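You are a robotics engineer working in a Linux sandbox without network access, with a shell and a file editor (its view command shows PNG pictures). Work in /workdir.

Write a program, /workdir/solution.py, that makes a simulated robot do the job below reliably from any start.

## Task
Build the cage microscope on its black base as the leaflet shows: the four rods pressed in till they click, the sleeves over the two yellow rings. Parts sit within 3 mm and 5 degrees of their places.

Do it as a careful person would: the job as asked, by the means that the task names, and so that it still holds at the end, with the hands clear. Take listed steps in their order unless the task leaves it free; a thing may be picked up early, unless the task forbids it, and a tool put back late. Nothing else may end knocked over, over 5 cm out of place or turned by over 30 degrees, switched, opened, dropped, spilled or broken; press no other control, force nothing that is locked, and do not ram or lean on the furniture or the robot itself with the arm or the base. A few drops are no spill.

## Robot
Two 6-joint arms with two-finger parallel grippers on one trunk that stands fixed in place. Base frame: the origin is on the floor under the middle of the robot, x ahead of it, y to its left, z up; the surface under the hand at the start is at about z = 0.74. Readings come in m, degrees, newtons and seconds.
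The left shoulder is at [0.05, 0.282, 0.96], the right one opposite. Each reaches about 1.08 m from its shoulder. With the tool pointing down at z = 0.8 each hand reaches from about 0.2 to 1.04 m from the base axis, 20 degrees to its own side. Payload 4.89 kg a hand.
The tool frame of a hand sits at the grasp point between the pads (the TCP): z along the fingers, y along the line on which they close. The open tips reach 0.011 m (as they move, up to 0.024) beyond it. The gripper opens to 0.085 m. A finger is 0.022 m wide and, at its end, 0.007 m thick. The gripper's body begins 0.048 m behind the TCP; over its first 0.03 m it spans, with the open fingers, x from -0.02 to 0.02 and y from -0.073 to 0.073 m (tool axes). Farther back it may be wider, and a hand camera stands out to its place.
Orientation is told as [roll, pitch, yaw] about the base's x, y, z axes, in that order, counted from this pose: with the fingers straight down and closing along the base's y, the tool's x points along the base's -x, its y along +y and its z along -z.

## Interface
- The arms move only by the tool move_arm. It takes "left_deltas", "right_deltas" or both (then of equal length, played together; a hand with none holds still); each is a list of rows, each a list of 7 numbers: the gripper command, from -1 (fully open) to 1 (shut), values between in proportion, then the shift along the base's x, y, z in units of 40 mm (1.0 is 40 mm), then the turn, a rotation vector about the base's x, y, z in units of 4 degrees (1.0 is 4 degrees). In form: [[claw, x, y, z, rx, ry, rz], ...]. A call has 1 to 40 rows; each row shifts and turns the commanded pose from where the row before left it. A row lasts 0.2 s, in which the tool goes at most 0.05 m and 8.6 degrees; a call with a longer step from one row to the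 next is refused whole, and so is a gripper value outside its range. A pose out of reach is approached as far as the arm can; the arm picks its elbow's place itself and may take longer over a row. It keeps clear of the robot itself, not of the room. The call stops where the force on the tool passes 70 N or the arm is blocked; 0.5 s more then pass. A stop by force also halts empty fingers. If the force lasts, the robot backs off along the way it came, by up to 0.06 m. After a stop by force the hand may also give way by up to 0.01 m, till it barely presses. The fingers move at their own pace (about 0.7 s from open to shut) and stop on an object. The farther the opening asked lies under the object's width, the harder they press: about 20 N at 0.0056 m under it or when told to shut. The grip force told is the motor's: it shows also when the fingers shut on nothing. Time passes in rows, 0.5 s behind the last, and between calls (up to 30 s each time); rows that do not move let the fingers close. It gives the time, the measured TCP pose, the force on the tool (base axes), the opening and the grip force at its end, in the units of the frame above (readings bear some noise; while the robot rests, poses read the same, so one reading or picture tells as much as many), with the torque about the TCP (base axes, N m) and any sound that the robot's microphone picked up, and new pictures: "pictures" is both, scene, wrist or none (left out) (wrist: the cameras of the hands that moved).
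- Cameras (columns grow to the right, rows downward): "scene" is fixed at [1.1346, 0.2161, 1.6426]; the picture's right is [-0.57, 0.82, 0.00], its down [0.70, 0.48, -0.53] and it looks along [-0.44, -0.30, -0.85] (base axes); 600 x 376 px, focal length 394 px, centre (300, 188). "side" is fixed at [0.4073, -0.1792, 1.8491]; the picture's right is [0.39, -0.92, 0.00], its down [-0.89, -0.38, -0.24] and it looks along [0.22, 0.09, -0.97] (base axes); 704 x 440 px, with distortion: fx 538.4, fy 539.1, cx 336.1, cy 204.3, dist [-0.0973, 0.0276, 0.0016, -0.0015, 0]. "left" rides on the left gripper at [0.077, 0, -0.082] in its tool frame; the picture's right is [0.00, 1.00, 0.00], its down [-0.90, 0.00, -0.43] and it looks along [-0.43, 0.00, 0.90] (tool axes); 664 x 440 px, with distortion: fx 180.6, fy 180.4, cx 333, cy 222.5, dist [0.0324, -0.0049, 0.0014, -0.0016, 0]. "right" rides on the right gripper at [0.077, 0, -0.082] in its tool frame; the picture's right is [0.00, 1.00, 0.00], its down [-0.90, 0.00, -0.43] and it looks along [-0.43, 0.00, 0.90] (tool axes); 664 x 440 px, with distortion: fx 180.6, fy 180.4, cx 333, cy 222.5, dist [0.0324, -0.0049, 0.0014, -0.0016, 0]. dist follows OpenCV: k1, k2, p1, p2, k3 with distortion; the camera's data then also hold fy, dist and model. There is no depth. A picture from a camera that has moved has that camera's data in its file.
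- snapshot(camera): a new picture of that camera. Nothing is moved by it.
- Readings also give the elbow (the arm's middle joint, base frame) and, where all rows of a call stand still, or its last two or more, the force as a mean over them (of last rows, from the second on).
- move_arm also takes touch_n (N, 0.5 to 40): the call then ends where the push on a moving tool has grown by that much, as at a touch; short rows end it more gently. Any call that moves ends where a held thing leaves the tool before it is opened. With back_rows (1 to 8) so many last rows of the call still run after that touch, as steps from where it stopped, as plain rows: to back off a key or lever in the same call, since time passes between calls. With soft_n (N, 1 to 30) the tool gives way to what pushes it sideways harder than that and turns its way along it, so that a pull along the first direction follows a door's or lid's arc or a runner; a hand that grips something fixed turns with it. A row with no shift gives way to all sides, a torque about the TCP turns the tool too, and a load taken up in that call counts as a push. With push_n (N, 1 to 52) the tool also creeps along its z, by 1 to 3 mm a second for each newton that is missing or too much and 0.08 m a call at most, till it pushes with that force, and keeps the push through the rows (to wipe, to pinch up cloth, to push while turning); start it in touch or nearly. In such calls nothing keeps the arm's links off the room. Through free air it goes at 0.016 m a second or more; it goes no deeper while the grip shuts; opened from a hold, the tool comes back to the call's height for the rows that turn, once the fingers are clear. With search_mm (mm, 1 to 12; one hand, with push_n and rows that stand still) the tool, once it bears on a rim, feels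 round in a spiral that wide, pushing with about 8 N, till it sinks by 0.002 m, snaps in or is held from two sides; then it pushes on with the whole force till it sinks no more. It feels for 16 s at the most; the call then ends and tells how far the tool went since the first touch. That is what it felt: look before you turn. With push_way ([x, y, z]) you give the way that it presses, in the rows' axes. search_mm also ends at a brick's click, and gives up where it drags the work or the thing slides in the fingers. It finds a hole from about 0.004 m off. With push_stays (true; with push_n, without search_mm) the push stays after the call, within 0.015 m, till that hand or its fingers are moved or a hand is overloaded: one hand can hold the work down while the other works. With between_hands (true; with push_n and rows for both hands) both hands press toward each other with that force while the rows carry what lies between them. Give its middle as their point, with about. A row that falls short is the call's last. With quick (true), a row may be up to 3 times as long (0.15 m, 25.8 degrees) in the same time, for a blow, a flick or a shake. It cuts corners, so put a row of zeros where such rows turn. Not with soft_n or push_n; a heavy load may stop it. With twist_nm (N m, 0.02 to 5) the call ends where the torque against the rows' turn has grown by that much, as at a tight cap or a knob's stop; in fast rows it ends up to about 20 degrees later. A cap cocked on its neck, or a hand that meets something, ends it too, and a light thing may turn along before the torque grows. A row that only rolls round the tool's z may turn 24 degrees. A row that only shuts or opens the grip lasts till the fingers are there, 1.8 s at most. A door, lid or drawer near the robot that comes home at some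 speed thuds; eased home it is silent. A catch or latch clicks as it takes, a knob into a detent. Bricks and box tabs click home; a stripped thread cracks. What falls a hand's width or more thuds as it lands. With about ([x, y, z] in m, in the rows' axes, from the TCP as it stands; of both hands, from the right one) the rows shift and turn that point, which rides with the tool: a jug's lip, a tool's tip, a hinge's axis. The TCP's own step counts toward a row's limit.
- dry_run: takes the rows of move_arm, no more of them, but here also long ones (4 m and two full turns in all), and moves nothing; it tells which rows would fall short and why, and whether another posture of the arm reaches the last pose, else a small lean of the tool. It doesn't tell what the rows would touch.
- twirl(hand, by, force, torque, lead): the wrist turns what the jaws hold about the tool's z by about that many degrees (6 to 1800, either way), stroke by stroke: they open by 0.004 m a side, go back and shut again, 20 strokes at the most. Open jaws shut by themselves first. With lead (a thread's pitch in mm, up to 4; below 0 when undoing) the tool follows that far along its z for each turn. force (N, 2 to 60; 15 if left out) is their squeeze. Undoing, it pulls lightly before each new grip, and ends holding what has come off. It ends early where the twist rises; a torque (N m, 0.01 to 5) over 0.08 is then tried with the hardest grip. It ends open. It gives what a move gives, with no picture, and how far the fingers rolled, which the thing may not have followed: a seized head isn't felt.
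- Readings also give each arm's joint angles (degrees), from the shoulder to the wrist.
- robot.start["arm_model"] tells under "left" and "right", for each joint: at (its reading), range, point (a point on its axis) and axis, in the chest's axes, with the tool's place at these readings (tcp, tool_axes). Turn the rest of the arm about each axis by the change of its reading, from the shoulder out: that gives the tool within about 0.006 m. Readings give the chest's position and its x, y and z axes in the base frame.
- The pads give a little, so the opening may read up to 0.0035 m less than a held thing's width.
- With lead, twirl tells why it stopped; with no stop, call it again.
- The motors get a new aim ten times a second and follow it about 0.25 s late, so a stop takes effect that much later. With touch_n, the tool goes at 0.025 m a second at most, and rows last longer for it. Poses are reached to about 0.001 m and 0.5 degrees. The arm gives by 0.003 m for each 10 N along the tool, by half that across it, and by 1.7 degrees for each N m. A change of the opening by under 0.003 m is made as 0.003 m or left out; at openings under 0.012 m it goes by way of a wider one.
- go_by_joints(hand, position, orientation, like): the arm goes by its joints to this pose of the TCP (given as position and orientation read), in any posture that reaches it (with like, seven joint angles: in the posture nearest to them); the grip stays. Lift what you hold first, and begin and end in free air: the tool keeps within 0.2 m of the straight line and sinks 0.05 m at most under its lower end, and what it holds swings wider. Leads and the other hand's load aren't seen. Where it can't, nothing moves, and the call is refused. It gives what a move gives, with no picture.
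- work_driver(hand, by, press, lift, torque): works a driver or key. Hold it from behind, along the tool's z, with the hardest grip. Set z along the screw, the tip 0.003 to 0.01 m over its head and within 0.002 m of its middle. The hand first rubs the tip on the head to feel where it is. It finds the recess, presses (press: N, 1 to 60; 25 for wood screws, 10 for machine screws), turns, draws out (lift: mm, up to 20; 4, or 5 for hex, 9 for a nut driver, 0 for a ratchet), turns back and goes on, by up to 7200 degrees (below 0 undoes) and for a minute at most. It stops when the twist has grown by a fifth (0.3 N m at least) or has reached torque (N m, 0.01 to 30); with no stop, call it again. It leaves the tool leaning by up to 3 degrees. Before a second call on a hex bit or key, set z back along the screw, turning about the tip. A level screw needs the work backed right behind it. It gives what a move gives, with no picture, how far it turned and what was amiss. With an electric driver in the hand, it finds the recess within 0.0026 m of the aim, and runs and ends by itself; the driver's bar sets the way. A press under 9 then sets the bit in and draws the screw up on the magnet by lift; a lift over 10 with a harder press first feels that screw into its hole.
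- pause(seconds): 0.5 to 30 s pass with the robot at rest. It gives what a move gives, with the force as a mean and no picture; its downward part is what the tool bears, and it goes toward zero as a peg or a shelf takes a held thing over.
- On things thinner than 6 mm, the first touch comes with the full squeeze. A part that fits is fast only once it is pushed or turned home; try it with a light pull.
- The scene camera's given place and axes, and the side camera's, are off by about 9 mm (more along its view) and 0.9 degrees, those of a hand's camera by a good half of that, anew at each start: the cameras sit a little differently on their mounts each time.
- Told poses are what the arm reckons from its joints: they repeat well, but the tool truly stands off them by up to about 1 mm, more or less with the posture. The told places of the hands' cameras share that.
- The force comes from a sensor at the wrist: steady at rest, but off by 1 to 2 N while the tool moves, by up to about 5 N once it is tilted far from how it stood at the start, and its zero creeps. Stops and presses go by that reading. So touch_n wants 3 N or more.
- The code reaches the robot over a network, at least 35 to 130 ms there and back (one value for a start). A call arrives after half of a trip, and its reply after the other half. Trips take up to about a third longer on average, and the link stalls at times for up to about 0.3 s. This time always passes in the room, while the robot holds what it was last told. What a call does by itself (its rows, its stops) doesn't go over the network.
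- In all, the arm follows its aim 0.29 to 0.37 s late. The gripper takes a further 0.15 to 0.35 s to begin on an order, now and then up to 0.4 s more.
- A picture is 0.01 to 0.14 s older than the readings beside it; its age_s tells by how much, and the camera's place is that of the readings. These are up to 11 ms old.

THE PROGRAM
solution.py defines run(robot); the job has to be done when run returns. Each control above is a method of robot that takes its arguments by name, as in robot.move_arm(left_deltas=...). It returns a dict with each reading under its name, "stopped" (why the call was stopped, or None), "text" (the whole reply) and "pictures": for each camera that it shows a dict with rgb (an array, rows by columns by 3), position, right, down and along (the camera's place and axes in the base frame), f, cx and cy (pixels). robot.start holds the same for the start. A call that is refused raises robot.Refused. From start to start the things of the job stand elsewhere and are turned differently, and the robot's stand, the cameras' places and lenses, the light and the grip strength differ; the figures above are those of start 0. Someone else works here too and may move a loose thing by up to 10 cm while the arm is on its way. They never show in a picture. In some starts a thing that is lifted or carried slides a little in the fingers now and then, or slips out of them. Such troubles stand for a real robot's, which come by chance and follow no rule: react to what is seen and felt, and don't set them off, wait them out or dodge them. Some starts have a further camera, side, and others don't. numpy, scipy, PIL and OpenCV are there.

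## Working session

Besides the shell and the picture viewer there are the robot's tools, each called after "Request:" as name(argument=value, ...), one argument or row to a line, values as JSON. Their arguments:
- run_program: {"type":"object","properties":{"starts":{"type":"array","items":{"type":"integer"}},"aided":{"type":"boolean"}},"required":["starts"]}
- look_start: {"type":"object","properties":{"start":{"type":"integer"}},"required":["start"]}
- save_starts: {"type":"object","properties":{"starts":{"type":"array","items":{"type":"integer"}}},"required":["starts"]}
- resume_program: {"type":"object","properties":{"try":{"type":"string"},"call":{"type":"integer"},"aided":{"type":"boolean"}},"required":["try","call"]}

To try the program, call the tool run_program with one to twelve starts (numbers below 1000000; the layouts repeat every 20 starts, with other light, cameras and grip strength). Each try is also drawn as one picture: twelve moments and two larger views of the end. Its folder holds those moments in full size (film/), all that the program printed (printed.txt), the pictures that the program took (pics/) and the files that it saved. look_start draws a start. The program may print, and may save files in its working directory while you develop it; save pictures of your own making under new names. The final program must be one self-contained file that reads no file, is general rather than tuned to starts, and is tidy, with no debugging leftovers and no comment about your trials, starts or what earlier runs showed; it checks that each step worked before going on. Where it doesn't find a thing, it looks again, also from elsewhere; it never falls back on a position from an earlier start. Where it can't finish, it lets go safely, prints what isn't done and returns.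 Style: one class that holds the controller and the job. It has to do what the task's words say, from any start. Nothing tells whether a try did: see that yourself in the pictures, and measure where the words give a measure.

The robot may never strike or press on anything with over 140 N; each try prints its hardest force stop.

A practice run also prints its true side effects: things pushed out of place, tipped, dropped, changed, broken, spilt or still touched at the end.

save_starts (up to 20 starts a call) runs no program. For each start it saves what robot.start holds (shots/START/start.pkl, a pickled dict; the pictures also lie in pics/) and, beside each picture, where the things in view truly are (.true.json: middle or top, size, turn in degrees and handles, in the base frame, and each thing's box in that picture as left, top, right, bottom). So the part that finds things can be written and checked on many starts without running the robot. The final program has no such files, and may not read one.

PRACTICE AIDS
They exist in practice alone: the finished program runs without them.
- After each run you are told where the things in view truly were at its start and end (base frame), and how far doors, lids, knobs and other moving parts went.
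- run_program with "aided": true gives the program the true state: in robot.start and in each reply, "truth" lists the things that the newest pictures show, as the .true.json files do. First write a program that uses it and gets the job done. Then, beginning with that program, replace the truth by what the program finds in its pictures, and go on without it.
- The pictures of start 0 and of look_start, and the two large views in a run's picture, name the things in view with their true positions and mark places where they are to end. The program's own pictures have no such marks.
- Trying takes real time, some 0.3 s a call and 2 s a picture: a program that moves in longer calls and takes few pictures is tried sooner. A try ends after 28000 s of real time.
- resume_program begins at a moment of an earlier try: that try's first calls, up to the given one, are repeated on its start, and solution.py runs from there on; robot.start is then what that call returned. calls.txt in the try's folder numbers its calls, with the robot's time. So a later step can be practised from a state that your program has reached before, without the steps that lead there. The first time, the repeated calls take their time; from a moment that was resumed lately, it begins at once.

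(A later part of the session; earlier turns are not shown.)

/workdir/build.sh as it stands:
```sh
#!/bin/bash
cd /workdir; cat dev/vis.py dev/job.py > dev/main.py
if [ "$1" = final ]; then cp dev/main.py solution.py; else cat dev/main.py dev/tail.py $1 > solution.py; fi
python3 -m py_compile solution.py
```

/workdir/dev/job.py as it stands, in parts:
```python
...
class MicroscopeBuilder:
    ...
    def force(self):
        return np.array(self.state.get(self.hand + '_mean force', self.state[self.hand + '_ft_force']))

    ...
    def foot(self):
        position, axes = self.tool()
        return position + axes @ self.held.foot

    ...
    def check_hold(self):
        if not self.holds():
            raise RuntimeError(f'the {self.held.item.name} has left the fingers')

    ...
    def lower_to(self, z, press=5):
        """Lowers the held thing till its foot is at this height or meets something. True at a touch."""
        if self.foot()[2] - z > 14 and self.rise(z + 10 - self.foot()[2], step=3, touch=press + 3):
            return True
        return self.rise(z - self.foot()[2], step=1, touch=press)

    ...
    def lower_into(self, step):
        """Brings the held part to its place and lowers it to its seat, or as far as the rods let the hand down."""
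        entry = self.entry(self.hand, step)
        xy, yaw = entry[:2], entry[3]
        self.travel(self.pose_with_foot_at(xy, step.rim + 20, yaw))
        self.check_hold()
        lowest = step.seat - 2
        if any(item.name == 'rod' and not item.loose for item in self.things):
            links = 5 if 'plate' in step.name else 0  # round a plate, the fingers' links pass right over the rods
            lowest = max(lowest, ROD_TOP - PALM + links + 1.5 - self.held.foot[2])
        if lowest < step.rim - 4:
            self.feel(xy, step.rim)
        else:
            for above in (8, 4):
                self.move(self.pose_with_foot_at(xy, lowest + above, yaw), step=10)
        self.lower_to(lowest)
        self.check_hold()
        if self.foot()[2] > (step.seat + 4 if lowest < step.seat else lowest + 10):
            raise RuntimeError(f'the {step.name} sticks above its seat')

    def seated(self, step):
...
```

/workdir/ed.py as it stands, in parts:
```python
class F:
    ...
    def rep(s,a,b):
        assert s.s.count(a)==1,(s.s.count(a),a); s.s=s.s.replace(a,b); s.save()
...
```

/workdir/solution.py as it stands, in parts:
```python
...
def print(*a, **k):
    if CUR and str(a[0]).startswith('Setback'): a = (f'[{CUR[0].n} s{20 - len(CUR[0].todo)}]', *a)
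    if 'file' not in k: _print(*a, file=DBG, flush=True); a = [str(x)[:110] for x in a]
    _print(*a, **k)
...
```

```bash
cd /workdir && python3 - <<'E'
from ed import F
f=F('dev/job.py')
f.rep('''        self.lower_to(lowest)
        self.check_hold()
        if self.foot()[2] > (step.seat + 4 if lowest < step.seat else lowest + 10):
            raise RuntimeError(f'the {step.name} sticks above its seat')
''','''        for _ in range(3):  # a stop that leaves no push behind is only a snag
            self.lower_to(lowest)
            self.check_hold()
            if self.foot()[2] < (step.seat + 4 if lowest < step.seat else lowest + 10):
                return
            if self.force()[2] > 2:
                break
        raise RuntimeError(f'the {step.name} sticks above its seat')
''')
E
cat ed.py; diff dev/job.py dev/job_v2g.py; sed -n 1,350p dev/vis.py
```

```text
class F:
    def __init__(s,p): s.p=p; s.s=open(p).read()
    def rep(s,a,b):
        assert s.s.count(a)==1,(s.s.count(a),a); s.s=s.s.replace(a,b); s.save()
    def between(s,a,b,new):
        i=s.s.index(a); j=s.s.index(b,i); s.s=s.s[:i]+new+s.s[j:]; s.save()
    def save(s): open(s.p,'w').write(s.s)
800,807c800,803
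<         for _ in range(3):  # a stop that leaves no push behind is only a snag
<             self.lower_to(lowest)
<             self.check_hold()
<             if self.foot()[2] < (step.seat + 4 if lowest < step.seat else lowest + 10):
<                 return
<             if self.force()[2] > 2:
<                 break
<         raise RuntimeError(f'the {step.name} sticks above its seat')
---
>         self.lower_to(lowest)
>         self.check_hold()
>         if self.foot()[2] > (step.seat + 4 if lowest < step.seat else lowest + 10):
>             raise RuntimeError(f'the {step.name} sticks above its seat')
"""Builds the cage microscope of the leaflet on its black base.

Lengths are in mm and angles in degrees. A pose is (x, y, z, yaw, roll, pitch), of the tool's grasp
point or of a thing's middle; at pitch 0 the fingers point down and a thing stands upright. Things
are found by fitting their outlines to the wrist cameras' pictures, and fits are finished by touch.
"""
from collections import Counter
from contextlib import suppress
from functools import lru_cache
from itertools import product
from types import SimpleNamespace as Record

import cv2
import numpy as np
from scipy.optimize import least_squares
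from scipy.spatial.transform import Rotation

TABLE, DECK, ROD_TOP = 740.0, 760.0, 880.0
LOOSE_TOP = TABLE + 54
PALM = 48
PITCHES = (-35, 55)  # how far the tool can lean over the table: towards its camera, and away from it
BAY = np.array([[-218, -470], [146, 535]])  # the free table top round the base; the leaflet stands behind it
# Where the cameras look from, told from the base: for a survey of one half of the bay, and for a second one.
SURVEYS = (((-130, 120), (-130, 360), (0, 360), (0, 120)), ((-190, 30), (-190, 240), (-60, 450), (50, 240), (50, 30)))
HANDOVER = (540, 0, 990)
OTHER = {'left': 'right', 'right': 'left'}
PARKED = {'left': (450, 420, 1030, 0, 0, 0), 'right': (450, -420, 1030, 0, 0, 0)}

MIDDLE = (0, 0)
RINGS = [(20, -20), (-20, 20)]
ROD_HOLES = [(20, -20), (20, 20), (-20, -20), (-20, 20)]
RACK_HOLES = [(-67.5, 0), (-22.5, 0), (22.5, 0), (67.5, 0)]
RACK_TOP, RACK_FLOOR = TABLE + 36, TABLE + 6

# The leaflet: part, place on the base, and the heights of its foot over the deck where it enters and where it sits.
STEPS = [Record(name=name, place=place, rim=DECK + rim, seat=DECK + seat) for name, places, rim, seat in (
    ('lamp', [MIDDLE], 0, -15), ('diffuser', [MIDDLE], 11, 2.5), ('rod', ROD_HOLES, 0, -14),
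    ('short sleeve', RINGS, 120, 0), ('green plate', [MIDDLE], 120, 25), ('cell', [MIDDLE], 35, 29),
    ('short sleeve', RINGS, 120, 35), ('red plate', [MIDDLE], 120, 60), ('objective', [MIDDLE], 70, 49),
    ('long sleeve', RINGS, 120, 70), ('blue plate', [MIDDLE], 120, 105), ('draw tube', [MIDDLE], 115, 101),
    ('eyepiece', [MIDDLE], 155, 137), ('cover', [MIDDLE], 177, 168)) for place in places]

# Ranges of log brightness, redness and blueness, all relative to the table.
COLOURS = {
    'black': ((-5, -0.10, -0.10), (-0.85, 0.06, 0.25)),
    'dark': ((-5, -0.20, -0.03), (-0.50, 0.03, 0.60)),
    'slate': ((-5, -0.20, 0.05), (-0.50, 0.02, 0.60)),
    'grey': ((-0.55, -0.08, 0.09), (0.60, 0.00, 0.21)),
    'white': ((0.18, -0.09, 0.09), (1.00, 0.00, 0.22)),
    'steel': ((-0.55, -0.08, 0.09), (0.60, 0.00, 0.21)),
    'brass': ((-0.90, 0.10, -0.70), (0.30, 0.30, -0.33)),
    'yellow': ((-0.50, 0.02, -0.80), (0.50, 0.20, -0.20)),
    'wood': ((-0.80, 0.10, -0.42), (0.05, 0.24, -0.15)),
    'orange': ((-0.90, 0.34, -0.85), (0.10, 0.66, -0.42)),
    'red': ((-1.20, 0.45, -0.55), (0.00, 1.40, -0.10)),
    'green': ((-1.30, -0.75, -0.30), (-0.10, -0.28, 0.10)),
    'blue': ((-1.20, -0.40, 0.50), (0.05, -0.14, 1.10)),
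    'purple': ((-1.00, 0.07, 0.25), (0.00, 0.30, 0.70)),
}
COLOUR_SLACK = np.array([0.25, 0.06, 0.07])
NO_COLOUR = np.full((2, 3), 9)
UP = np.array([0, 0, 1, 0, 0, 0.0])


# ---------------------------------------------------------------- geometry

def pose_at(xy, z, yaw=0, roll=0, pitch=0):
    return np.array([xy[0], xy[1], z, yaw, roll, pitch], float)


def spin(yaw, roll=0, pitch=0):
    return Rotation.from_euler('ZXY', np.transpose([yaw, roll, pitch]), degrees=True).as_matrix()


def tool_axes(*angles):
    return spin(*angles) * [-1, 1, -1]


def angles_along(axis):
    """The yaw, roll and pitch that point a thing's top this way."""
    x, y, z = np.transpose(axis)
    return np.degrees(np.transpose([np.arctan2(y, x), 0 * z, np.arctan2(np.hypot(x, y), z)]))


def advanced(pose, by):
    """The pose shifted on the level, the way of its yaw."""
    return pose + by * np.r_[spin(pose[3])[:, 0], 0, 0, 0]


def turn_between(first, second):
    return Rotation.from_matrix(second @ first.T).as_rotvec(degrees=True)


def apart(first, second):
    return np.linalg.norm(np.asarray(first)[..., :2] - np.asarray(second)[..., :2], axis=-1)


def unit(vectors):
    return vectors / (np.linalg.norm(vectors, axis=-1, keepdims=True) + 1e-9)


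def lattice(*ranges):
    return np.stack(np.meshgrid(*ranges, indexing='ij'), -1)


def level_grid(low, high, step, z):
    return lattice(np.arange(low[0], high[0], step), np.arange(low[1], high[1], step), [z])[:, :, 0]


def circle(radius, middle=MIDDLE, corners=36):
    angle = np.arange(corners) * 2 * np.pi / corners
    return np.c_[np.cos(angle), np.sin(angle)] * radius + middle


def rectangle(length, width):
    corners = np.array([[1, -1], [1, 1], [-1, 1], [-1, -1], [1, -1]]) * [length / 2, width / 2]
    return np.vstack([np.linspace(a, b, int(np.abs(b - a).max() / 3), endpoint=False)
                      for a, b in zip(corners, corners[1:])])


def raised(flat, z=0.0):
    return np.c_[flat, np.full(len(flat), z)]


def upright(heights):
    """Points on the z axis."""
    return np.outer(heights, UP[:3])


def placed(points, poses):
    """Points (n, 3) carried to a pose, or to each of several."""
    return points @ np.swapaxes(spin(*poses[..., 3:].T), -1, -2) + poses[..., None, :3]


def spot_on(pose, place):
    return placed(raised([place]), pose)[0, :2]


def climb(score, best, span, rounds, steps=7):
    """Coarse-to-fine grid search for the pose with the highest score."""
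    for _ in range(rounds):
        offsets = lattice(*(np.linspace(-s, s, steps) if s else [0] for s in span))
        trials = best + offsets.reshape(-1, len(span))
        values = score(trials)
        best, span, steps = trials[values.argmax()], np.array(span) * 2.4 / (steps - 1), 7
    return best, values.max()


# ---------------------------------------------------------------- the hand's shape

def tip_reach(gap):
    """How far the finger tips stand out beyond the TCP."""
    return np.sqrt(57.5 ** 2 - (gap / 2 - 5.5) ** 2) - 33


def hand_blocks(gap):
    """The hand in its tool frame, as blocks of eight corners: fingers, palm, camera and wrist."""
    tip, inner = tip_reach(gap), gap / 2
    finger = [[(11, inner, inner + 7.5, tip), (11, inner, inner + 13, tip - 6)],
              [(11, inner, inner + 13, tip - 6), (11, inner, inner + 13, tip - 32)],
              [(14, inner, inner + 24, tip - 30), (19.5, 5, 56 + inner * 0.45, -PALM)]]
    blocks = [[(x, side * y, z) for half, near, far, z in ends for x in (-half, half) for y in (near, far)]
              for ends in finger for side in (-1, 1)]
    for xs, ys, zs in (((-20, 20), (-73, 73), (-PALM, -84)), ((-57, 100), (-46, 46), (-84, -130)),
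                       ((-48, 48), (-48, 48), (-130, -280))):
        blocks.append([(x, y, z) for z in zs for x in xs for y in ys])
    return np.array(blocks, float)


@lru_cache
def hand_points(gap, blocks=None):
    """Points all over the hand's surface, or over its first few blocks."""
    points = []
    for block in hand_blocks(gap)[:blocks].reshape(-1, 2, 2, 2, 3):
        shares = [np.linspace((1, 0), (0, 1), int(np.abs(np.diff(block, axis=k)).max() / 6) + 2) for k in range(3)]
        solid = np.einsum('ai,bj,ck,ijkx->abcx', *shares, block)
        points += [solid.take((0, -1), axis=k).reshape(-1, 3) for k in range(3)]
    return np.vstack(points)


# ---------------------------------------------------------------- the things' shapes

def prism(outline, bottom, top, side=None, face=None, solid=True):
    """One piece of a shape: a solid, or else a band painted round one. A number as outline is a diameter."""
    outline = circle(outline / 2, corners=12 + 4 * int(outline / 4)) if np.isscalar(outline) else outline
    return Record(outline=outline, bottom=bottom, top=top, side=side, face=face or side, solid=solid)


def mark(outline, height, colour=None):
    """A piece that is drawn on an end face."""
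    return prism(outline, height, height, colour, solid=False)


def edges_of(piece):
    """A piece's edges: the ends, a point within, the two faces' normals and colours, and whether it is a rim."""
    start, stop = piece.outline, np.roll(piece.outline, -1, 0)
    sides = list(zip(start, stop, unit(raised((stop - start) @ [[0, -1], [1, 0]]))))
    level = (piece.bottom + piece.top) / 2
    core = (*start.mean(0), level)
    if piece.top == piece.bottom:
        way = (0, 0, 1 if level else -1)
        return [(((*a, level), (*b, level)), core, (way, way), (piece.face, None), True) for a, b, _ in sides]
    if not piece.solid:
        return [(((*a, z), (*b, z)), (*(a + b) / 2, level), (out, out), (piece.side, None), True)
                for z in (piece.bottom, piece.top) for a, b, out in sides]
    levels = np.linspace(piece.bottom, piece.top, int((piece.top - piece.bottom) / 3) + 2)
    rims = [(((*a, z), (*b, z)), core, ((0, 0, way), out), (piece.face, piece.side), True)
            for z, way in ((piece.top, 1), (piece.bottom, -1)) for a, b, out in sides]
    flanks = [(((*a, low), (*a, high)), core, (sides[k - 1][2], out), (piece.side, piece.side), False)
              for k, (a, _, out) in enumerate(sides) for low, high in zip(levels, levels[1:])]
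    return rims + flanks


def kind(width, height, bite, shape, period=0, tilts=(0, 90, 180), two_ended=False):
    """A kind of thing, held by its top bite mm. It looks the same every period degrees, or is round.

    It can rest at each of the tilts. A two-ended one is the same upside down.
    """
    middle = np.array([0, 0, height / 2])
    edges = [(k, *edge) for k, piece in enumerate(shape) for edge in edges_of(piece)]
    owner, ends, core, normals, colours, rim = (np.array(column) for column in zip(*edges))
    edges = Record(owner=owner, ends=ends - middle, core=core - middle, normals=normals, colours=colours, rim=rim)
    solids = [np.vstack([raised(piece.outline, piece.bottom), raised(piece.outline, piece.top)]) - middle
              for piece in shape if piece.solid]
    tilts = [tilt for tilt in tilts if tilt < 180 or not two_ended]
    return Record(width=width, height=height, bite=bite, shape=shape, period=period, two_ended=two_ended,
                  tilts=tilts, solids=solids, corners=np.vstack(solids), edges=edges)


def block(length, width, height, colour=None):
    return kind(width, height, min(0.75 * height, 22), [prism(rectangle(length, width), 0, height, colour)], period=180)


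def plate(colour):
    holes = [mark(outline, z) for z in (0, 10) for outline in (20.3, *(circle(3.3, hole, 12) for hole in ROD_HOLES))]
    return kind(54, 10, 8, [prism(rectangle(54, 54), 0, 10, colour), *holes], period=90, two_ended=True)


def sleeve(height, side, face):
    shape = [prism(14, 0, height - 0.6, side, face), mark(6.5, 0), mark(6.5, height - 0.6)]
    return kind(14, height, 15, shape, two_ended=True)


KINDS = {
    'base': kind(110, 20, 0, [prism(rectangle(110, 110), 0, 20), prism(rectangle(24, 152), 0, 6)]),
    'rack': block(175, 30, 35.7, 'wood'),
    'stand': block(170, 40, 18, 'wood'),
    'rod': kind(6, 134, 65, [prism(6, 0.8, 133.2), mark(4.4, 0), mark(4.4, 134)], tilts=(90,), two_ended=True),
    'lamp': kind(24, 26, 9, [prism(24, 0, 26, 'brass'), mark(17.4, 26, 'white'), mark(5.2, 26)]),
    'diffuser': kind(30.5, 11, 9, [prism(30.5, 0, 10.2, None, 'white'), mark(24.8, 0)]),
    'short sleeve': sleeve(25, 'black', 'slate'),
    'long sleeve': sleeve(35, 'brass', 'brass'),
    'green plate': plate('green'),
    'red plate': plate('red'),
    'blue plate': plate('blue'),
    'cell': kind(26.7, 15, 4.5, [prism(26.7, 6, 15, 'purple'), prism(20, 0, 6, 'purple'), mark(16.2, 15, 'white')],
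                 tilts=(0, 61, 90, 180)),
    'objective': kind(26.3, 33, 11, [prism(26.3, 20, 33, None, 'steel'), prism(20, 1, 20),
                                     prism(20.4, 6.8, 9.3, 'yellow', solid=False),
                                     mark(17.6, 33, 'dark'), mark(10, 33)], tilts=(0, 79, 180)),
    'draw tube': kind(29.7, 54, 22, [prism(29.7, 14, 53.3, 'black', 'slate'), prism(20, 0, 14, 'black'),
                                     mark(23.2, 53.3)]),
    'eyepiece': kind(28.3, 40, 19, [prism(28.3, 18, 40, 'grey'), prism(23, 0, 18),
                                    mark(21.8, 40, 'slate'), mark(14.8, 40)]),
    'cover': kind(35.3, 12, 10, [prism(35.3, 0, 11.1, 'orange'), mark(29, 0)]),
}
PARTS = list(dict.fromkeys(step.name for step in STEPS))


def thing(name, pose, score=1.0):
    return Record(name=name, kind=KINDS[name], pose=np.array(pose, float), score=score, loose=True, rough=False)


def changed(record, **changes):
    return Record(**{**vars(record), **changes})


def resting(name, xy, floor, yaw=0, tilt=0):
    lowest = (KINDS[name].corners @ spin(0, 0, tilt)[2]).min() if tilt else -KINDS[name].height / 2
    return thing(name, pose_at(xy, floor - lowest, yaw, 0, tilt))


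def axis_of(item):
    return spin(*item.pose[3:])[:, 2]


def upended(item):
    """A thing's pose, told with no roll if it is round."""
    return item.pose if item.kind.period else np.r_[item.pose[:3], angles_along(axis_of(item))]


def stands(item):
    return not item.pose[4:].any()


def socketed(item):
    """Whether it is a rod that stands in a hole."""
    return item.name == 'rod' and stands(item)


def movable(item):
    return item.loose and item.name in PARTS and not socketed(item)


def has_heading(item):
    return item.pose[5] % 180 != 0 or item.kind.period > 0


def bodies_of(things):
    return [placed(solid, item.pose) for item in things for solid in item.kind.solids]


def height_map(things, base, margin):
    """A function that tells how high the things and the room stand at points, all grown sideways by the margin."""
    corner, cell = base[:2] - [500, 800], 2.0
    x, y, _ = np.moveaxis(level_grid((-500, -800), (500, 800), cell, 0), -1, 0)
    heights = TABLE + np.clip(1.5 * (x - BAY[1, 0]), 0, 270)
    heights[(x > BAY[1, 0] + 40) & (y > 100)] = TABLE + 270
    heights[y < BAY[0, 1]] = np.where(x > 55, TABLE + 140, TABLE + 14)[y < BAY[0, 1]]
    for body in bodies_of(things):
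        outline = cv2.convexHull(((body[:, :2] - corner) / cell)[:, ::-1].round().astype(np.int32))
        cover = cv2.fillConvexPoly(np.zeros(heights.shape, np.uint8), outline, 1)
        heights = np.maximum(heights, cover * body[:, 2].max())
    size = 2 * int(margin / cell) + 1
    heights = cv2.dilate(heights, cv2.getStructuringElement(cv2.MORPH_ELLIPSE, (size, size)))

    def height_at(points):
        index = np.clip(((points[..., :2] - corner) / cell).round().astype(int), 0, np.array(heights.shape) - 1)
        return heights[index[..., 0], index[..., 1]]
    return height_at


# ---------------------------------------------------------------- pictures

def project(view, points):
    local = (points - view.origin) @ view.axes.T
    x, y = np.moveaxis(np.clip(local[..., :2] / np.maximum(local[..., 2:], 1.0), -2.2, 2.2), -1, 0)
    k1, k2, p1, p2, k3 = view.dist[:5]
    r2 = x * x + y * y
    radial = 1 + r2 * (k1 + r2 * (k2 + r2 * k3))
    bent = np.stack([x * radial + 2 * p1 * x * y + p2 * (r2 + 2 * x * x),
                     y * radial + 2 * p2 * x * y + p1 * (r2 + 2 * y * y)], -1)
    return bent * view.focal + view.centre


def sample(image, pixels):
    return cv2.remap(image, np.asarray(pixels, np.float32), None, cv2.INTER_LINEAR)


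def mounted(view, mount):
```

```bash
cd /workdir && sed -n 350,700p dev/vis.py
```

```text
def mounted(view, mount):
    """The view with its camera shifted and turned on its mount."""
    origin, axes = view.told
    turn = Rotation.from_rotvec(mount[3:], degrees=True).as_matrix()
    return changed(view, origin=origin + mount[:3] @ axes, axes=turn.T @ axes)


def masked(view, bodies):
    """The view less the pixels that these convex bodies cover."""
    clear = view.clear.copy()
    for corners in bodies:
        hull = cv2.convexHull(project(view, corners).round().astype(np.int32))
        cv2.polylines(cv2.fillConvexPoly(clear, hull, 0), [hull], True, 0, 2)
    return changed(view, clear=clear)


def make_view(picture, mount, tool, gap, middle, hue=None):
    """A picture with its camera, the pixels that the hand leaves clear, and its colours relative to the table.

    The table's hue, from an earlier view, tells it from things that stand in front of it.
    """
    told = np.array(picture['position']) * 1e3, np.array([picture[k] for k in ('right', 'down', 'along')])
    rgb = np.asarray(picture['rgb'], np.float32) + 6
    view = Record(told=told, focal=np.array([picture['f'], picture.get('fy', picture['f'])]), rgb=rgb,
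                  centre=np.array([picture['cx'], picture['cy']]), dist=picture.get('dist', np.zeros(5)),
                  clear=np.ones(rgb.shape[:2], np.float32))
    view = masked(mounted(view, mount), tool[0] + hand_blocks(gap)[:7] @ tool[1].T)

    pixels = project(view, level_grid(*(BAY + middle[:2]), 8, TABLE))
    on_table = sample(rgb, pixels)[sample(view.clear, pixels) > 0.99]
    if hue is not None:
        on_table = on_table[np.abs(unit(on_table) - hue).max(-1) < 0.02]
    table = np.median(on_table if len(on_table) else rgb[view.clear > 0], axis=0)
    view.hue = unit(table)
    small = cv2.resize(rgb / table, None, fx=0.25, fy=0.25, interpolation=cv2.INTER_AREA)
    level = small.mean(-1, keepdims=True)
    plain = (np.abs(small / level - 1).max(-1, keepdims=True) < 0.06) & (np.abs(np.log(level)) < 0.3)
    weight = cv2.GaussianBlur(plain.astype(np.float32), (0, 0), 8)[..., None]
    light = (cv2.GaussianBlur(small * plain, (0, 0), 8) + 0.02) / (weight + 0.02)
    ratio = rgb / table / cv2.resize(light, view.clear.shape[::-1])
    red, green, blue = np.moveaxis(ratio, -1, 0) / (ratio.mean(-1) + 0.1)
    view.tint = np.dstack([np.log(ratio.mean(-1)), red - green, blue - (red + green) / 2])
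    view.soft = cv2.GaussianBlur(np.sqrt(ratio), (0, 0), 0.7)
    return view


def likeness(tint, low, high):
    excess = np.maximum(low - tint, tint - high) / COLOUR_SLACK
    return np.clip(1 - excess.max(-1), 0, 1)


# ---------------------------------------------------------------- the base and the cameras' mounts

def find_base(view):
    """The pose at which the view is most like a dark square with two bright rings, and how like."""
    grid = level_grid((350, -450), (1050, 400), 2.0, DECK)
    seen = sample(view.rgb[..., :2].min(-1), project(view, grid))
    results = []
    for yaw in range(-20, 21, 2):
        local = level_grid((-70, -70), (71, 71), 2.0, 0) @ spin(yaw)
        pattern = 0.5 * (np.abs(local).max(-1) > 55) + sum(np.abs(apart(local, ring) - 8.3) < 1.8 for ring in RINGS)
        match = cv2.matchTemplate(seen, cv2.GaussianBlur(pattern.astype(np.float32), (0, 0), 0.8), cv2.TM_CCOEFF_NORMED)
        results.append((pose_at(grid[35:-35, 35:-35].reshape(-1, 3)[match.argmax()], DECK, yaw), match.max()))
    return max(results, key=lambda result: result[1])


def yellowness(view):
    return view.rgb[..., :2].min(-1) - view.rgb[..., 2]


def find_rings(view, base):
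    """The pixels of the two yellow rings' middles, or None unless both rings show whole."""
    yellow = cv2.GaussianBlur(yellowness(view), (0, 0), 1.0)

    def ring_score(middles):
        points = raised(np.vstack([circle(r, middle) for middle in middles for r in (7.3, 8.3, 9.3)]))
        return lambda poses: sample(yellow, project(view, placed(points, poses))).mean(1)

    base, _ = climb(ring_score(RINGS), base, (24, 24, 0, 0, 0, 0), 1, steps=33)
    middles = []
    for ring in RINGS:
        pose, level = climb(ring_score([MIDDLE]), pose_at(spot_on(base, ring), DECK), (3, 3, 0, 0, 0, 0), 5)
        along = sample(yellow * view.clear, [project(view, placed(raised(circle(8.3)), pose))])
        if level < 25 or along.min() < 0.4 * level:
            return None
        middles.append(project(view, pose[:3]))
    return middles


def calibrate(views, base):
    """The camera's mount and the base's pose that best explain the rings in all views, and the misfit in pixels."""
    seen = [(view, pixels) for view in views if (pixels := find_rings(view, base)) is not None]

    def misfit(x):
        middles = placed(raised(RINGS, 0.2), pose_at(x[6:8], DECK, x[8]))
        return np.concatenate([(project(mounted(view, x[:6]), middles) - pixels).ravel() for view, pixels in seen]
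                              + [x[:6] / 60])

    result = least_squares(misfit, np.r_[np.zeros(6), base[[0, 1, 3]]], loss='soft_l1', f_scale=0.3)
    spread = np.sqrt(np.mean(result.fun ** 2)) if len(seen) >= 5 else np.inf
    return result.x[:6], pose_at(result.x[6:8], DECK, result.x[8]), spread


# ---------------------------------------------------------------- fitting shapes to pictures

def contour(view, item, above=0):
    """The edges of a thing that show in the view, from some height up: middles, normals, colours within and weights."""
    edges, solids, axes = item.kind.edges, item.kind.solids, spin(*item.pose[3:])
    eye = (view.origin - item.pose[:3]) @ axes
    facing = np.einsum('nij,nj->ni', edges.normals, eye - edges.ends[:, 0]) > 0
    outline = facing[:, 0] != facing[:, 1]
    shown = outline | (edges.rim & facing[:, 0])
    owner, ends, facing, outline = edges.owner[shown], edges.ends[shown], facing[shown], outline[shown]
    points = ends.mean(1)
    first, last = (project(view, placed(ends[:, k], item.pose)) for k in (0, 1))
    middle = (first + last) / 2
    length = apart(first, last) * (sample(view.clear, [middle])[0] > 0.99) * (placed(points, item.pose)[:, 2] > above)
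    normal = unit(last - first) @ [[0, -1], [1, 0]]
    normal *= np.sign((normal * (middle - project(view, placed(edges.core[shown], item.pose)))).sum(1))[:, None]
    face, outer, hidden = edges.normals[shown, 0], outline.copy(), False
    for k, solid in enumerate(solids):
        rim, z = (owner == k) & outline, points[:, 2]
        covered = (owner != k) & (((middle[:, None] - middle[rim]) * normal[rim]).sum(-1).max(1, initial=-1) < 0)
        outer &= ~covered
        hidden |= covered & np.where(z < eye[2], z <= solid[:, 2].min(), z >= solid[:, 2].max())
    outer |= (owner >= len(solids)) & ~hidden & (face @ unit(eye) > 0.4)
    crisp = ~hidden & (face @ axes[2] * edges.rim[shown] > -0.7)
    names = np.where(facing[:, 0], *edges.colours[shown].T)
    names[(names == 'steel') & (axes[2, 2] < 0.7)] = None  # unless it faces up, steel mirrors the table
    low, high = np.moveaxis([COLOURS.get(name, NO_COLOUR) for name in names], 1, 0)
    return Record(view=view, points=points, normal=normal, low=low, high=high,
                  coloured=length * outer * names.astype(bool), crisp=length * crisp)


def colour_score(contours, poses):
    """The share of the contours that has the right colour inside, and another or a much lighter one outside."""
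    total = 0
    for c in contours:
        pixels = project(c.view, placed(c.points, poses))
        inner, outer = (sample(c.view.tint, pixels + d * c.normal) for d in (-1.5, 2.5))
        same_shade = np.clip(1.6 - 4 * (outer[..., 0] - inner[..., 0]), 0, 1)
        total = total + (likeness(inner, c.low, c.high) - likeness(outer, c.low, c.high) * same_shade) @ c.coloured
    return total / (sum(c.coloured.sum() for c in contours) + 10)


def edge_gain(contours, poses, noise=0.1):
    """How much the contours explain: the sum of the steps of colour across them, less what noise would give."""
    total = 0
    for c in contours:
        pixels = project(c.view, placed(c.points, poses))
        step = sample(c.view.soft, pixels + 0.6 * c.normal) - sample(c.view.soft, pixels - 0.6 * c.normal)
        total = total + (np.linalg.norm(step, axis=-1) ** 0.7 - noise) @ c.crisp
    return total


def edge_score(contours, poses):
    """The mean step of colour across the contours."""
    return edge_gain(contours, poses, 0) / (sum(c.crisp.sum() for c in contours) + 10)


def outline_score(contours, poses):
    """The edges' score. Gleams on the flank of a thing that is not upright mislead that, so there colour has a say."""
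    return edge_score(contours, poses) + (0.15 * colour_score(contours, poses) if poses[:, 4:].any() else 0)


def ridge_score(contours, poses):
    """The share of a rod's length at which the views show a line, less the share at which it runs on beyond.

    A standing rod mirrors what is round it, lighter or darker. A fallen rod mirrors the ceiling, which is bluer.
    """
    fallen = poses[:, 4:].any()
    stations = np.r_[-82, -76, -71, np.linspace(-64, 64, 18), 71, 76, 82][0 if fallen else 8:]
    axis = placed(upright(stations), poses)
    way, inside = unit(axis[:, -1:] - axis[:, :1]), np.abs(stations) < 67
    total, count = 0, 0
    for view in (c.view for c in contours):
        pixels = project(view, axis)
        across = project(view, axis + unit(np.cross(way, axis - view.origin))) - pixels
        line = np.array([sample(view.soft, pixels + d * across) for d in (-5.2, -1.6, 0, 1.6, 5.2)])
        if fallen:
            sheen = line @ [-0.7, 0, 1]
            ridge = np.tanh(np.maximum(sheen[1:4].mean(0) - sheen[::4].max(0), 0) / 0.06)
        else:
            contrast = ((line[1:4] - line[0]) * (line[1:4] - line[4])).sum(-1)
            ridge = np.tanh(np.sqrt(np.maximum(contrast, 0)) / 0.07).mean(0)
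        weight = sample(view.clear, pixels)
        total = total + (ridge * weight) @ np.where(inside, 1, -2)
        count = count + (0.3 + 0.7 * weight) @ inside
    return total / count


def presence(item):
    return ridge_score if item.name == 'rod' else colour_score


def fit(views, item, score, shift=(0, 0, 0), turn=(0, 0, 0), rounds=1, steps=7, above=0):
    """The thing shifted and turned, by so much at most, to where it scores best in the views."""
    contours = [contour(view, item, above) for view in views]
    return thing(item.name, *climb(lambda poses: score(contours, poses), item.pose, (*shift, *turn), rounds, steps))


def slide(views, item, score, reach, rounds):
    """The same for a thing that stays as it rests, and only slides and turns on its support."""
    return fit(views, item, score, (reach, reach, 0), (2 * reach * has_heading(item), 0, 0), rounds)


def tumble(views, item, score, reaches):
    """The same for a thing that may lean on others in any way."""
    for reach in reaches:
        item = fit(views, item, score, shift=[reach] * 3, rounds=2)
        item = fit(views, item, score, turn=[reach * 90 / max(item.kind.width, item.kind.height)] * 3, rounds=2)
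    return item


def rests_near(views, name, spot, tilts, reach):
    """For each way to rest, the best pose by colour near a spot on a support; on its side, either way round."""
    found = []
    for tilt in tilts:
        period = 360 if tilt % 180 else KINDS[name].period
        tries = [fit(views, resting(name, spot, spot[2], yaw, tilt), colour_score, (reach, reach, 0),
                     steps=2 * int(reach / 3) + 1) for yaw in range(0, period or 1, 20)]
        best, *others = sorted(tries, key=lambda item: -item.score)
        reverse = [item for item in others if axis_of(item)[:2] @ axis_of(best)[:2] < -0.1 and not item.kind.two_ended]
        found += [slide(views, item, colour_score, 4, 3) for item in [best, *reverse[:1]]]
    return found


def nearest_views(views, point, count=4):
    """The nearest of the views that show a point well."""
    around = [point[:3] + raised(circle(20))]
    shown = [view for view in views if apart(view.origin, point) < 300
             and sample(view.clear, project(view, np.array(around))).mean() > 0.55]
    return sorted(shown, key=lambda view: np.linalg.norm((view.origin - point[:3]) * [1, 1, 0.5]))[:count]


def colour_spots(views, grid, colours, blur):
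    """The cells of a grid where the views agree on a patch of these colours, the clearest first."""
    votes, voters = 0, 1e-12
    for view in views:
        pixels = project(view, grid)
        weight = sample(view.clear, pixels) / np.linalg.norm(grid - view.origin, axis=-1) ** 3
        tint = sample(view.tint, pixels)
        votes = votes + weight * np.max([likeness(tint, *COLOURS[colour]) for colour in colours], axis=0)
        voters = voters + weight
    votes = cv2.GaussianBlur(votes / voters, (0, 0), blur) - 0.5 * cv2.GaussianBlur(votes / voters, (0, 0), 3 * blur)
    peaks = (votes > 0.15) & (votes == cv2.dilate(votes, np.ones((9, 9))))
    return [tuple(cell) for cell in np.argwhere(peaks)[np.argsort(-votes[peaks])]]


def sightings(views, name, ground, fallen):
    """Every place where the views may show such a thing: standing on the table, or fallen anywhere on the ground."""
    sought, spots = KINDS[name], []
    tops = {piece.face for piece in sought.shape}
    bodies = {colour for piece in sought.shape[:len(sought.solids)] for colour in (piece.side, piece.face)}
    blur = max(sought.width, np.ptp(sought.corners[:, 0]) / 2) / 8
    for height, colours in ((sought.height, tops), (min(sought.width, sought.height) / 2, bodies)):
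        cells = colour_spots(views, ground + [0, 0, height], colours - {None}, blur)
        for spot in [ground[cell] for cell in cells if fallen or ground[cell][2] <= TABLE][:12]:
            if all(np.linalg.norm(spot - other) > 7 for other in spots):
                spots.append(spot)
    if fallen and 'black' in bodies:
        spots += [spot for spot in ground[::9, ::9].reshape(-1, 3) if spot[2] == DECK]
    tilts, reach = sought.tilts if fallen else [0], 30 if sought.period == 180 else 12
    return [item for spot in spots if len(near := nearest_views(views, spot)) > 1
            for item in rests_near(near, name, spot, tilts, reach)]


def fallen_rods(views, ground):
    """Every place where the views may show a fallen rod: a line in one view, raised at both ends till all agree."""
    grid, found = level_grid(ground[0, 0], ground[-1, -1], 1.0, TABLE + 8), []
    levels = lattice(*[np.r_[3:26:2.5, 28:60:4]] * 2).reshape(-1, 2, 1) + TABLE
    for view in views:
        pixels = project(view, grid)
        image = np.clip(sample(view.soft, pixels)[..., 2] * 160, 0, 255) * (apart(grid, view.origin) < 260)
        lines = cv2.createLineSegmentDetector().detect(image.astype(np.uint8))[0]
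        for line in lines.reshape(-1, 2, 2)[..., ::-1] if lines is not None else []:
            ends = raised(line) + grid[0, 0]
            if apart(*ends) < 25 or len(near := nearest_views(views, ends.mean(0))) < 2:
                continue
            guess = thing('rod', np.r_[ends.mean(0), angles_along(ends[1] - ends[0])])
            seen = fit([view], guess, ridge_score, (4, 4, 0))
            if seen.score > 0.15:
                rays = ends - ends.mean(0) + seen.pose[:3] - view.origin
                lifted = view.origin + rays * (levels - view.origin[2]) / rays[:, 2:]
                axes = unit(lifted[:, 1] - lifted[:, 0])
                poses = np.vstack([np.c_[lifted.mean(1) + along * axes, angles_along(axes)]
                                   for along in range(-48, 49, 16)])
                poses = poses[poses[:, 2] - 67 * np.abs(np.cos(np.radians(poses[:, 5]))) > TABLE]
                best = poses[ridge_score([Record(view=other) for other in near], poses).argmax()]
                found.append(tumble(near, thing('rod', best), ridge_score, (6, 4, 2)))
    return found


def refine(views, item):
    """A resting thing's exact place."""
    for reach in (2.5, 1.0):
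        item = slide(views, item, ridge_score if item.name == 'rod' else outline_score, reach, 2)
    return item


def identify(views, hunch, floors):
    """The poses that may explain close views of a hunch, the best first: at rest on one of the floors, or leaning."""
    if hunch.name == 'rod':
        shifts = lattice(*[np.arange(-4, 5, 2)] * 2, np.arange(-45, 46, 3)).reshape(-1, 3)
        poses = np.c_[placed(shifts, hunch.pose), np.tile(hunch.pose[3:], (len(shifts), 1))]
        hunch = thing('rod', poses[ridge_score([Record(view=view) for view in views], poses).argmax()])
        level = [slide(views, resting('rod', hunch.pose, z, upended(hunch)[3], 90), ridge_score, 6, 3) for z in floors]
        leaning = [tumble(views, hunch, ridge_score, (6, 4, 2, 1))]
    else:
        spots = [np.r_[hunch.pose[:2], z] for z in floors]
        level = [item for spot in spots for item in rests_near(views, hunch.name, spot, hunch.kind.tilts, 15)]
        cocked = [item for spot in spots for item in rests_near(views, hunch.name, spot, [45], 15)]
        leaning = [tumble(views, item, colour_score, (8, 6, 4)) for item in level + cocked]
        leaning = [tumble(views, item, outline_score, (3, 2, 1)) for item in leaning]
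    found = [refine(views, item) for item in level] + leaning
    for k, item in enumerate(found):
        item.score = fit(views, item, presence(item)).score
        gain, doubt = (50, 0.92) if item.name == 'rod' else (fit(views, item, edge_gain).score, 0.8)
        item.evidence = max(item.score, 0) * gain * (1 if k < len(level) else doubt)
    return sorted(found, key=lambda item: -item.evidence)


def foot_offset(view, foot, ahead):
    """How far along a level direction a hanging rod's foot is from this point, going by where its line ends."""
    shifts, heights = np.arange(-15, 15, 0.2), np.arange(1, 12)
    edge = foot + np.outer(shifts + 2.5, ahead)[:, None]
    rod, beyond = (sample(view.soft, project(view, edge + upright(way * heights))).mean(1) for way in (1, -1))
    return shifts[np.linalg.norm(rod - beyond, axis=-1).argmax()]


def shows_seated(view, part):
    """Whether the view shows a part at its seat, and not clearly better anywhere above it.

    A black sleeve on the black base shows by hiding the far side of its yellow ring.
    """
    if part.pose[2] - part.kind.height / 2 == DECK:
        ring = raised(circle(8.3, corners=72))
        ahead, aside, _ = (ring @ spin(angles_along(part.pose[:3] - view.origin)[0])).T
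        yellow = sample(yellowness(view), [project(view, ring + np.r_[part.pose[:2], DECK])])[0]
        behind = (ahead > 0) & (np.abs(np.abs(aside) - 5) < 0.8)
        return yellow.max() > 25 and yellow[behind].mean() < 0.42 * yellow.max()
    seated, *higher = (fit([view], thing(part.name, part.pose + up * UP), colour_score, (1, 1, 0), steps=3).score
                       for up in range(0, 25, 6))
    return seated > max(0.2, max(higher) - 0.2)
```

```bash
cd /workdir && ./build.sh final && python3 - <<'E'
import re,ast
s=open('solution.py').read()
print(len(s.splitlines()), max(map(len,s.splitlines())))
t=ast.parse(s)
names=[n.name for n in ast.walk(t) if isinstance(n,(ast.FunctionDef,ast.ClassDef))]
names+=[x.id for n in t.body if isinstance(n,ast.Assign) for tg in n.targets for x in ast.walk(tg) if isinstance(x,ast.Name)]
names+=[a.asname or a.name for n in t.body if isinstance(n,(ast.Import,ast.ImportFrom)) for a in n.names]
for n in set(names):
    if len(re.findall(r'\b'+re.escape(n)+r'\b',s))<2: print('unused',n)
for w in ('open(','pickle','truth','dbg','debug','start 0','trial','imwrite','print('):
    for i,l in enumerate(s.splitlines(),1):
        if w in l: print(w,i,l.strip()[:110])
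E
python3 -m pyflakes solution.py 2>&1 | head; cp dev/job.py dev/job_v2h.py; cp dev/vis.py dev/vis_v2h.py; cp solution.py dev/final_v2h.py; md5sum solution.py
```

```text
1635 120
unused __init__
trial 143 trials = best + offsets.reshape(-1, len(span))
trial 144 values = score(trials)
trial 145 best, span, steps = trials[values.argmax()], np.array(span) * 2.4 / (steps - 1), 7
print( 1606 print(f'Setback: {setback}.')
print( 1628 print('The microscope is built.')
print( 1630 print(f'Stopped: {trouble}. Not done:', ', '.join(step.name for step in self.todo))
python3.13: No module named pyflakes
0386ca00e249ed8e3e4d289c34c6b477  solution.py
```

```bash
cd /workdir && sed -i 's/\btrials\b/poses/g' dev/vis.py && ./build.sh final && sed -n 138,147p solution.py && cp dev/vis.py dev/vis_v2h.py && cp solution.py dev/final_v2h.py && md5sum solution.py
```

```text
def climb(score, best, span, rounds, steps=7):
    """Coarse-to-fine grid search for the pose with the highest score."""
    for _ in range(rounds):
        offsets = lattice(*(np.linspace(-s, s, steps) if s else [0] for s in span))
        poses = best + offsets.reshape(-1, len(span))
        values = score(poses)
        best, span, steps = poses[values.argmax()], np.array(span) * 2.4 / (steps - 1), 7
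    return best, values.max()

97071f996141e8a2bfe2423a9a0e9304  solution.py
```

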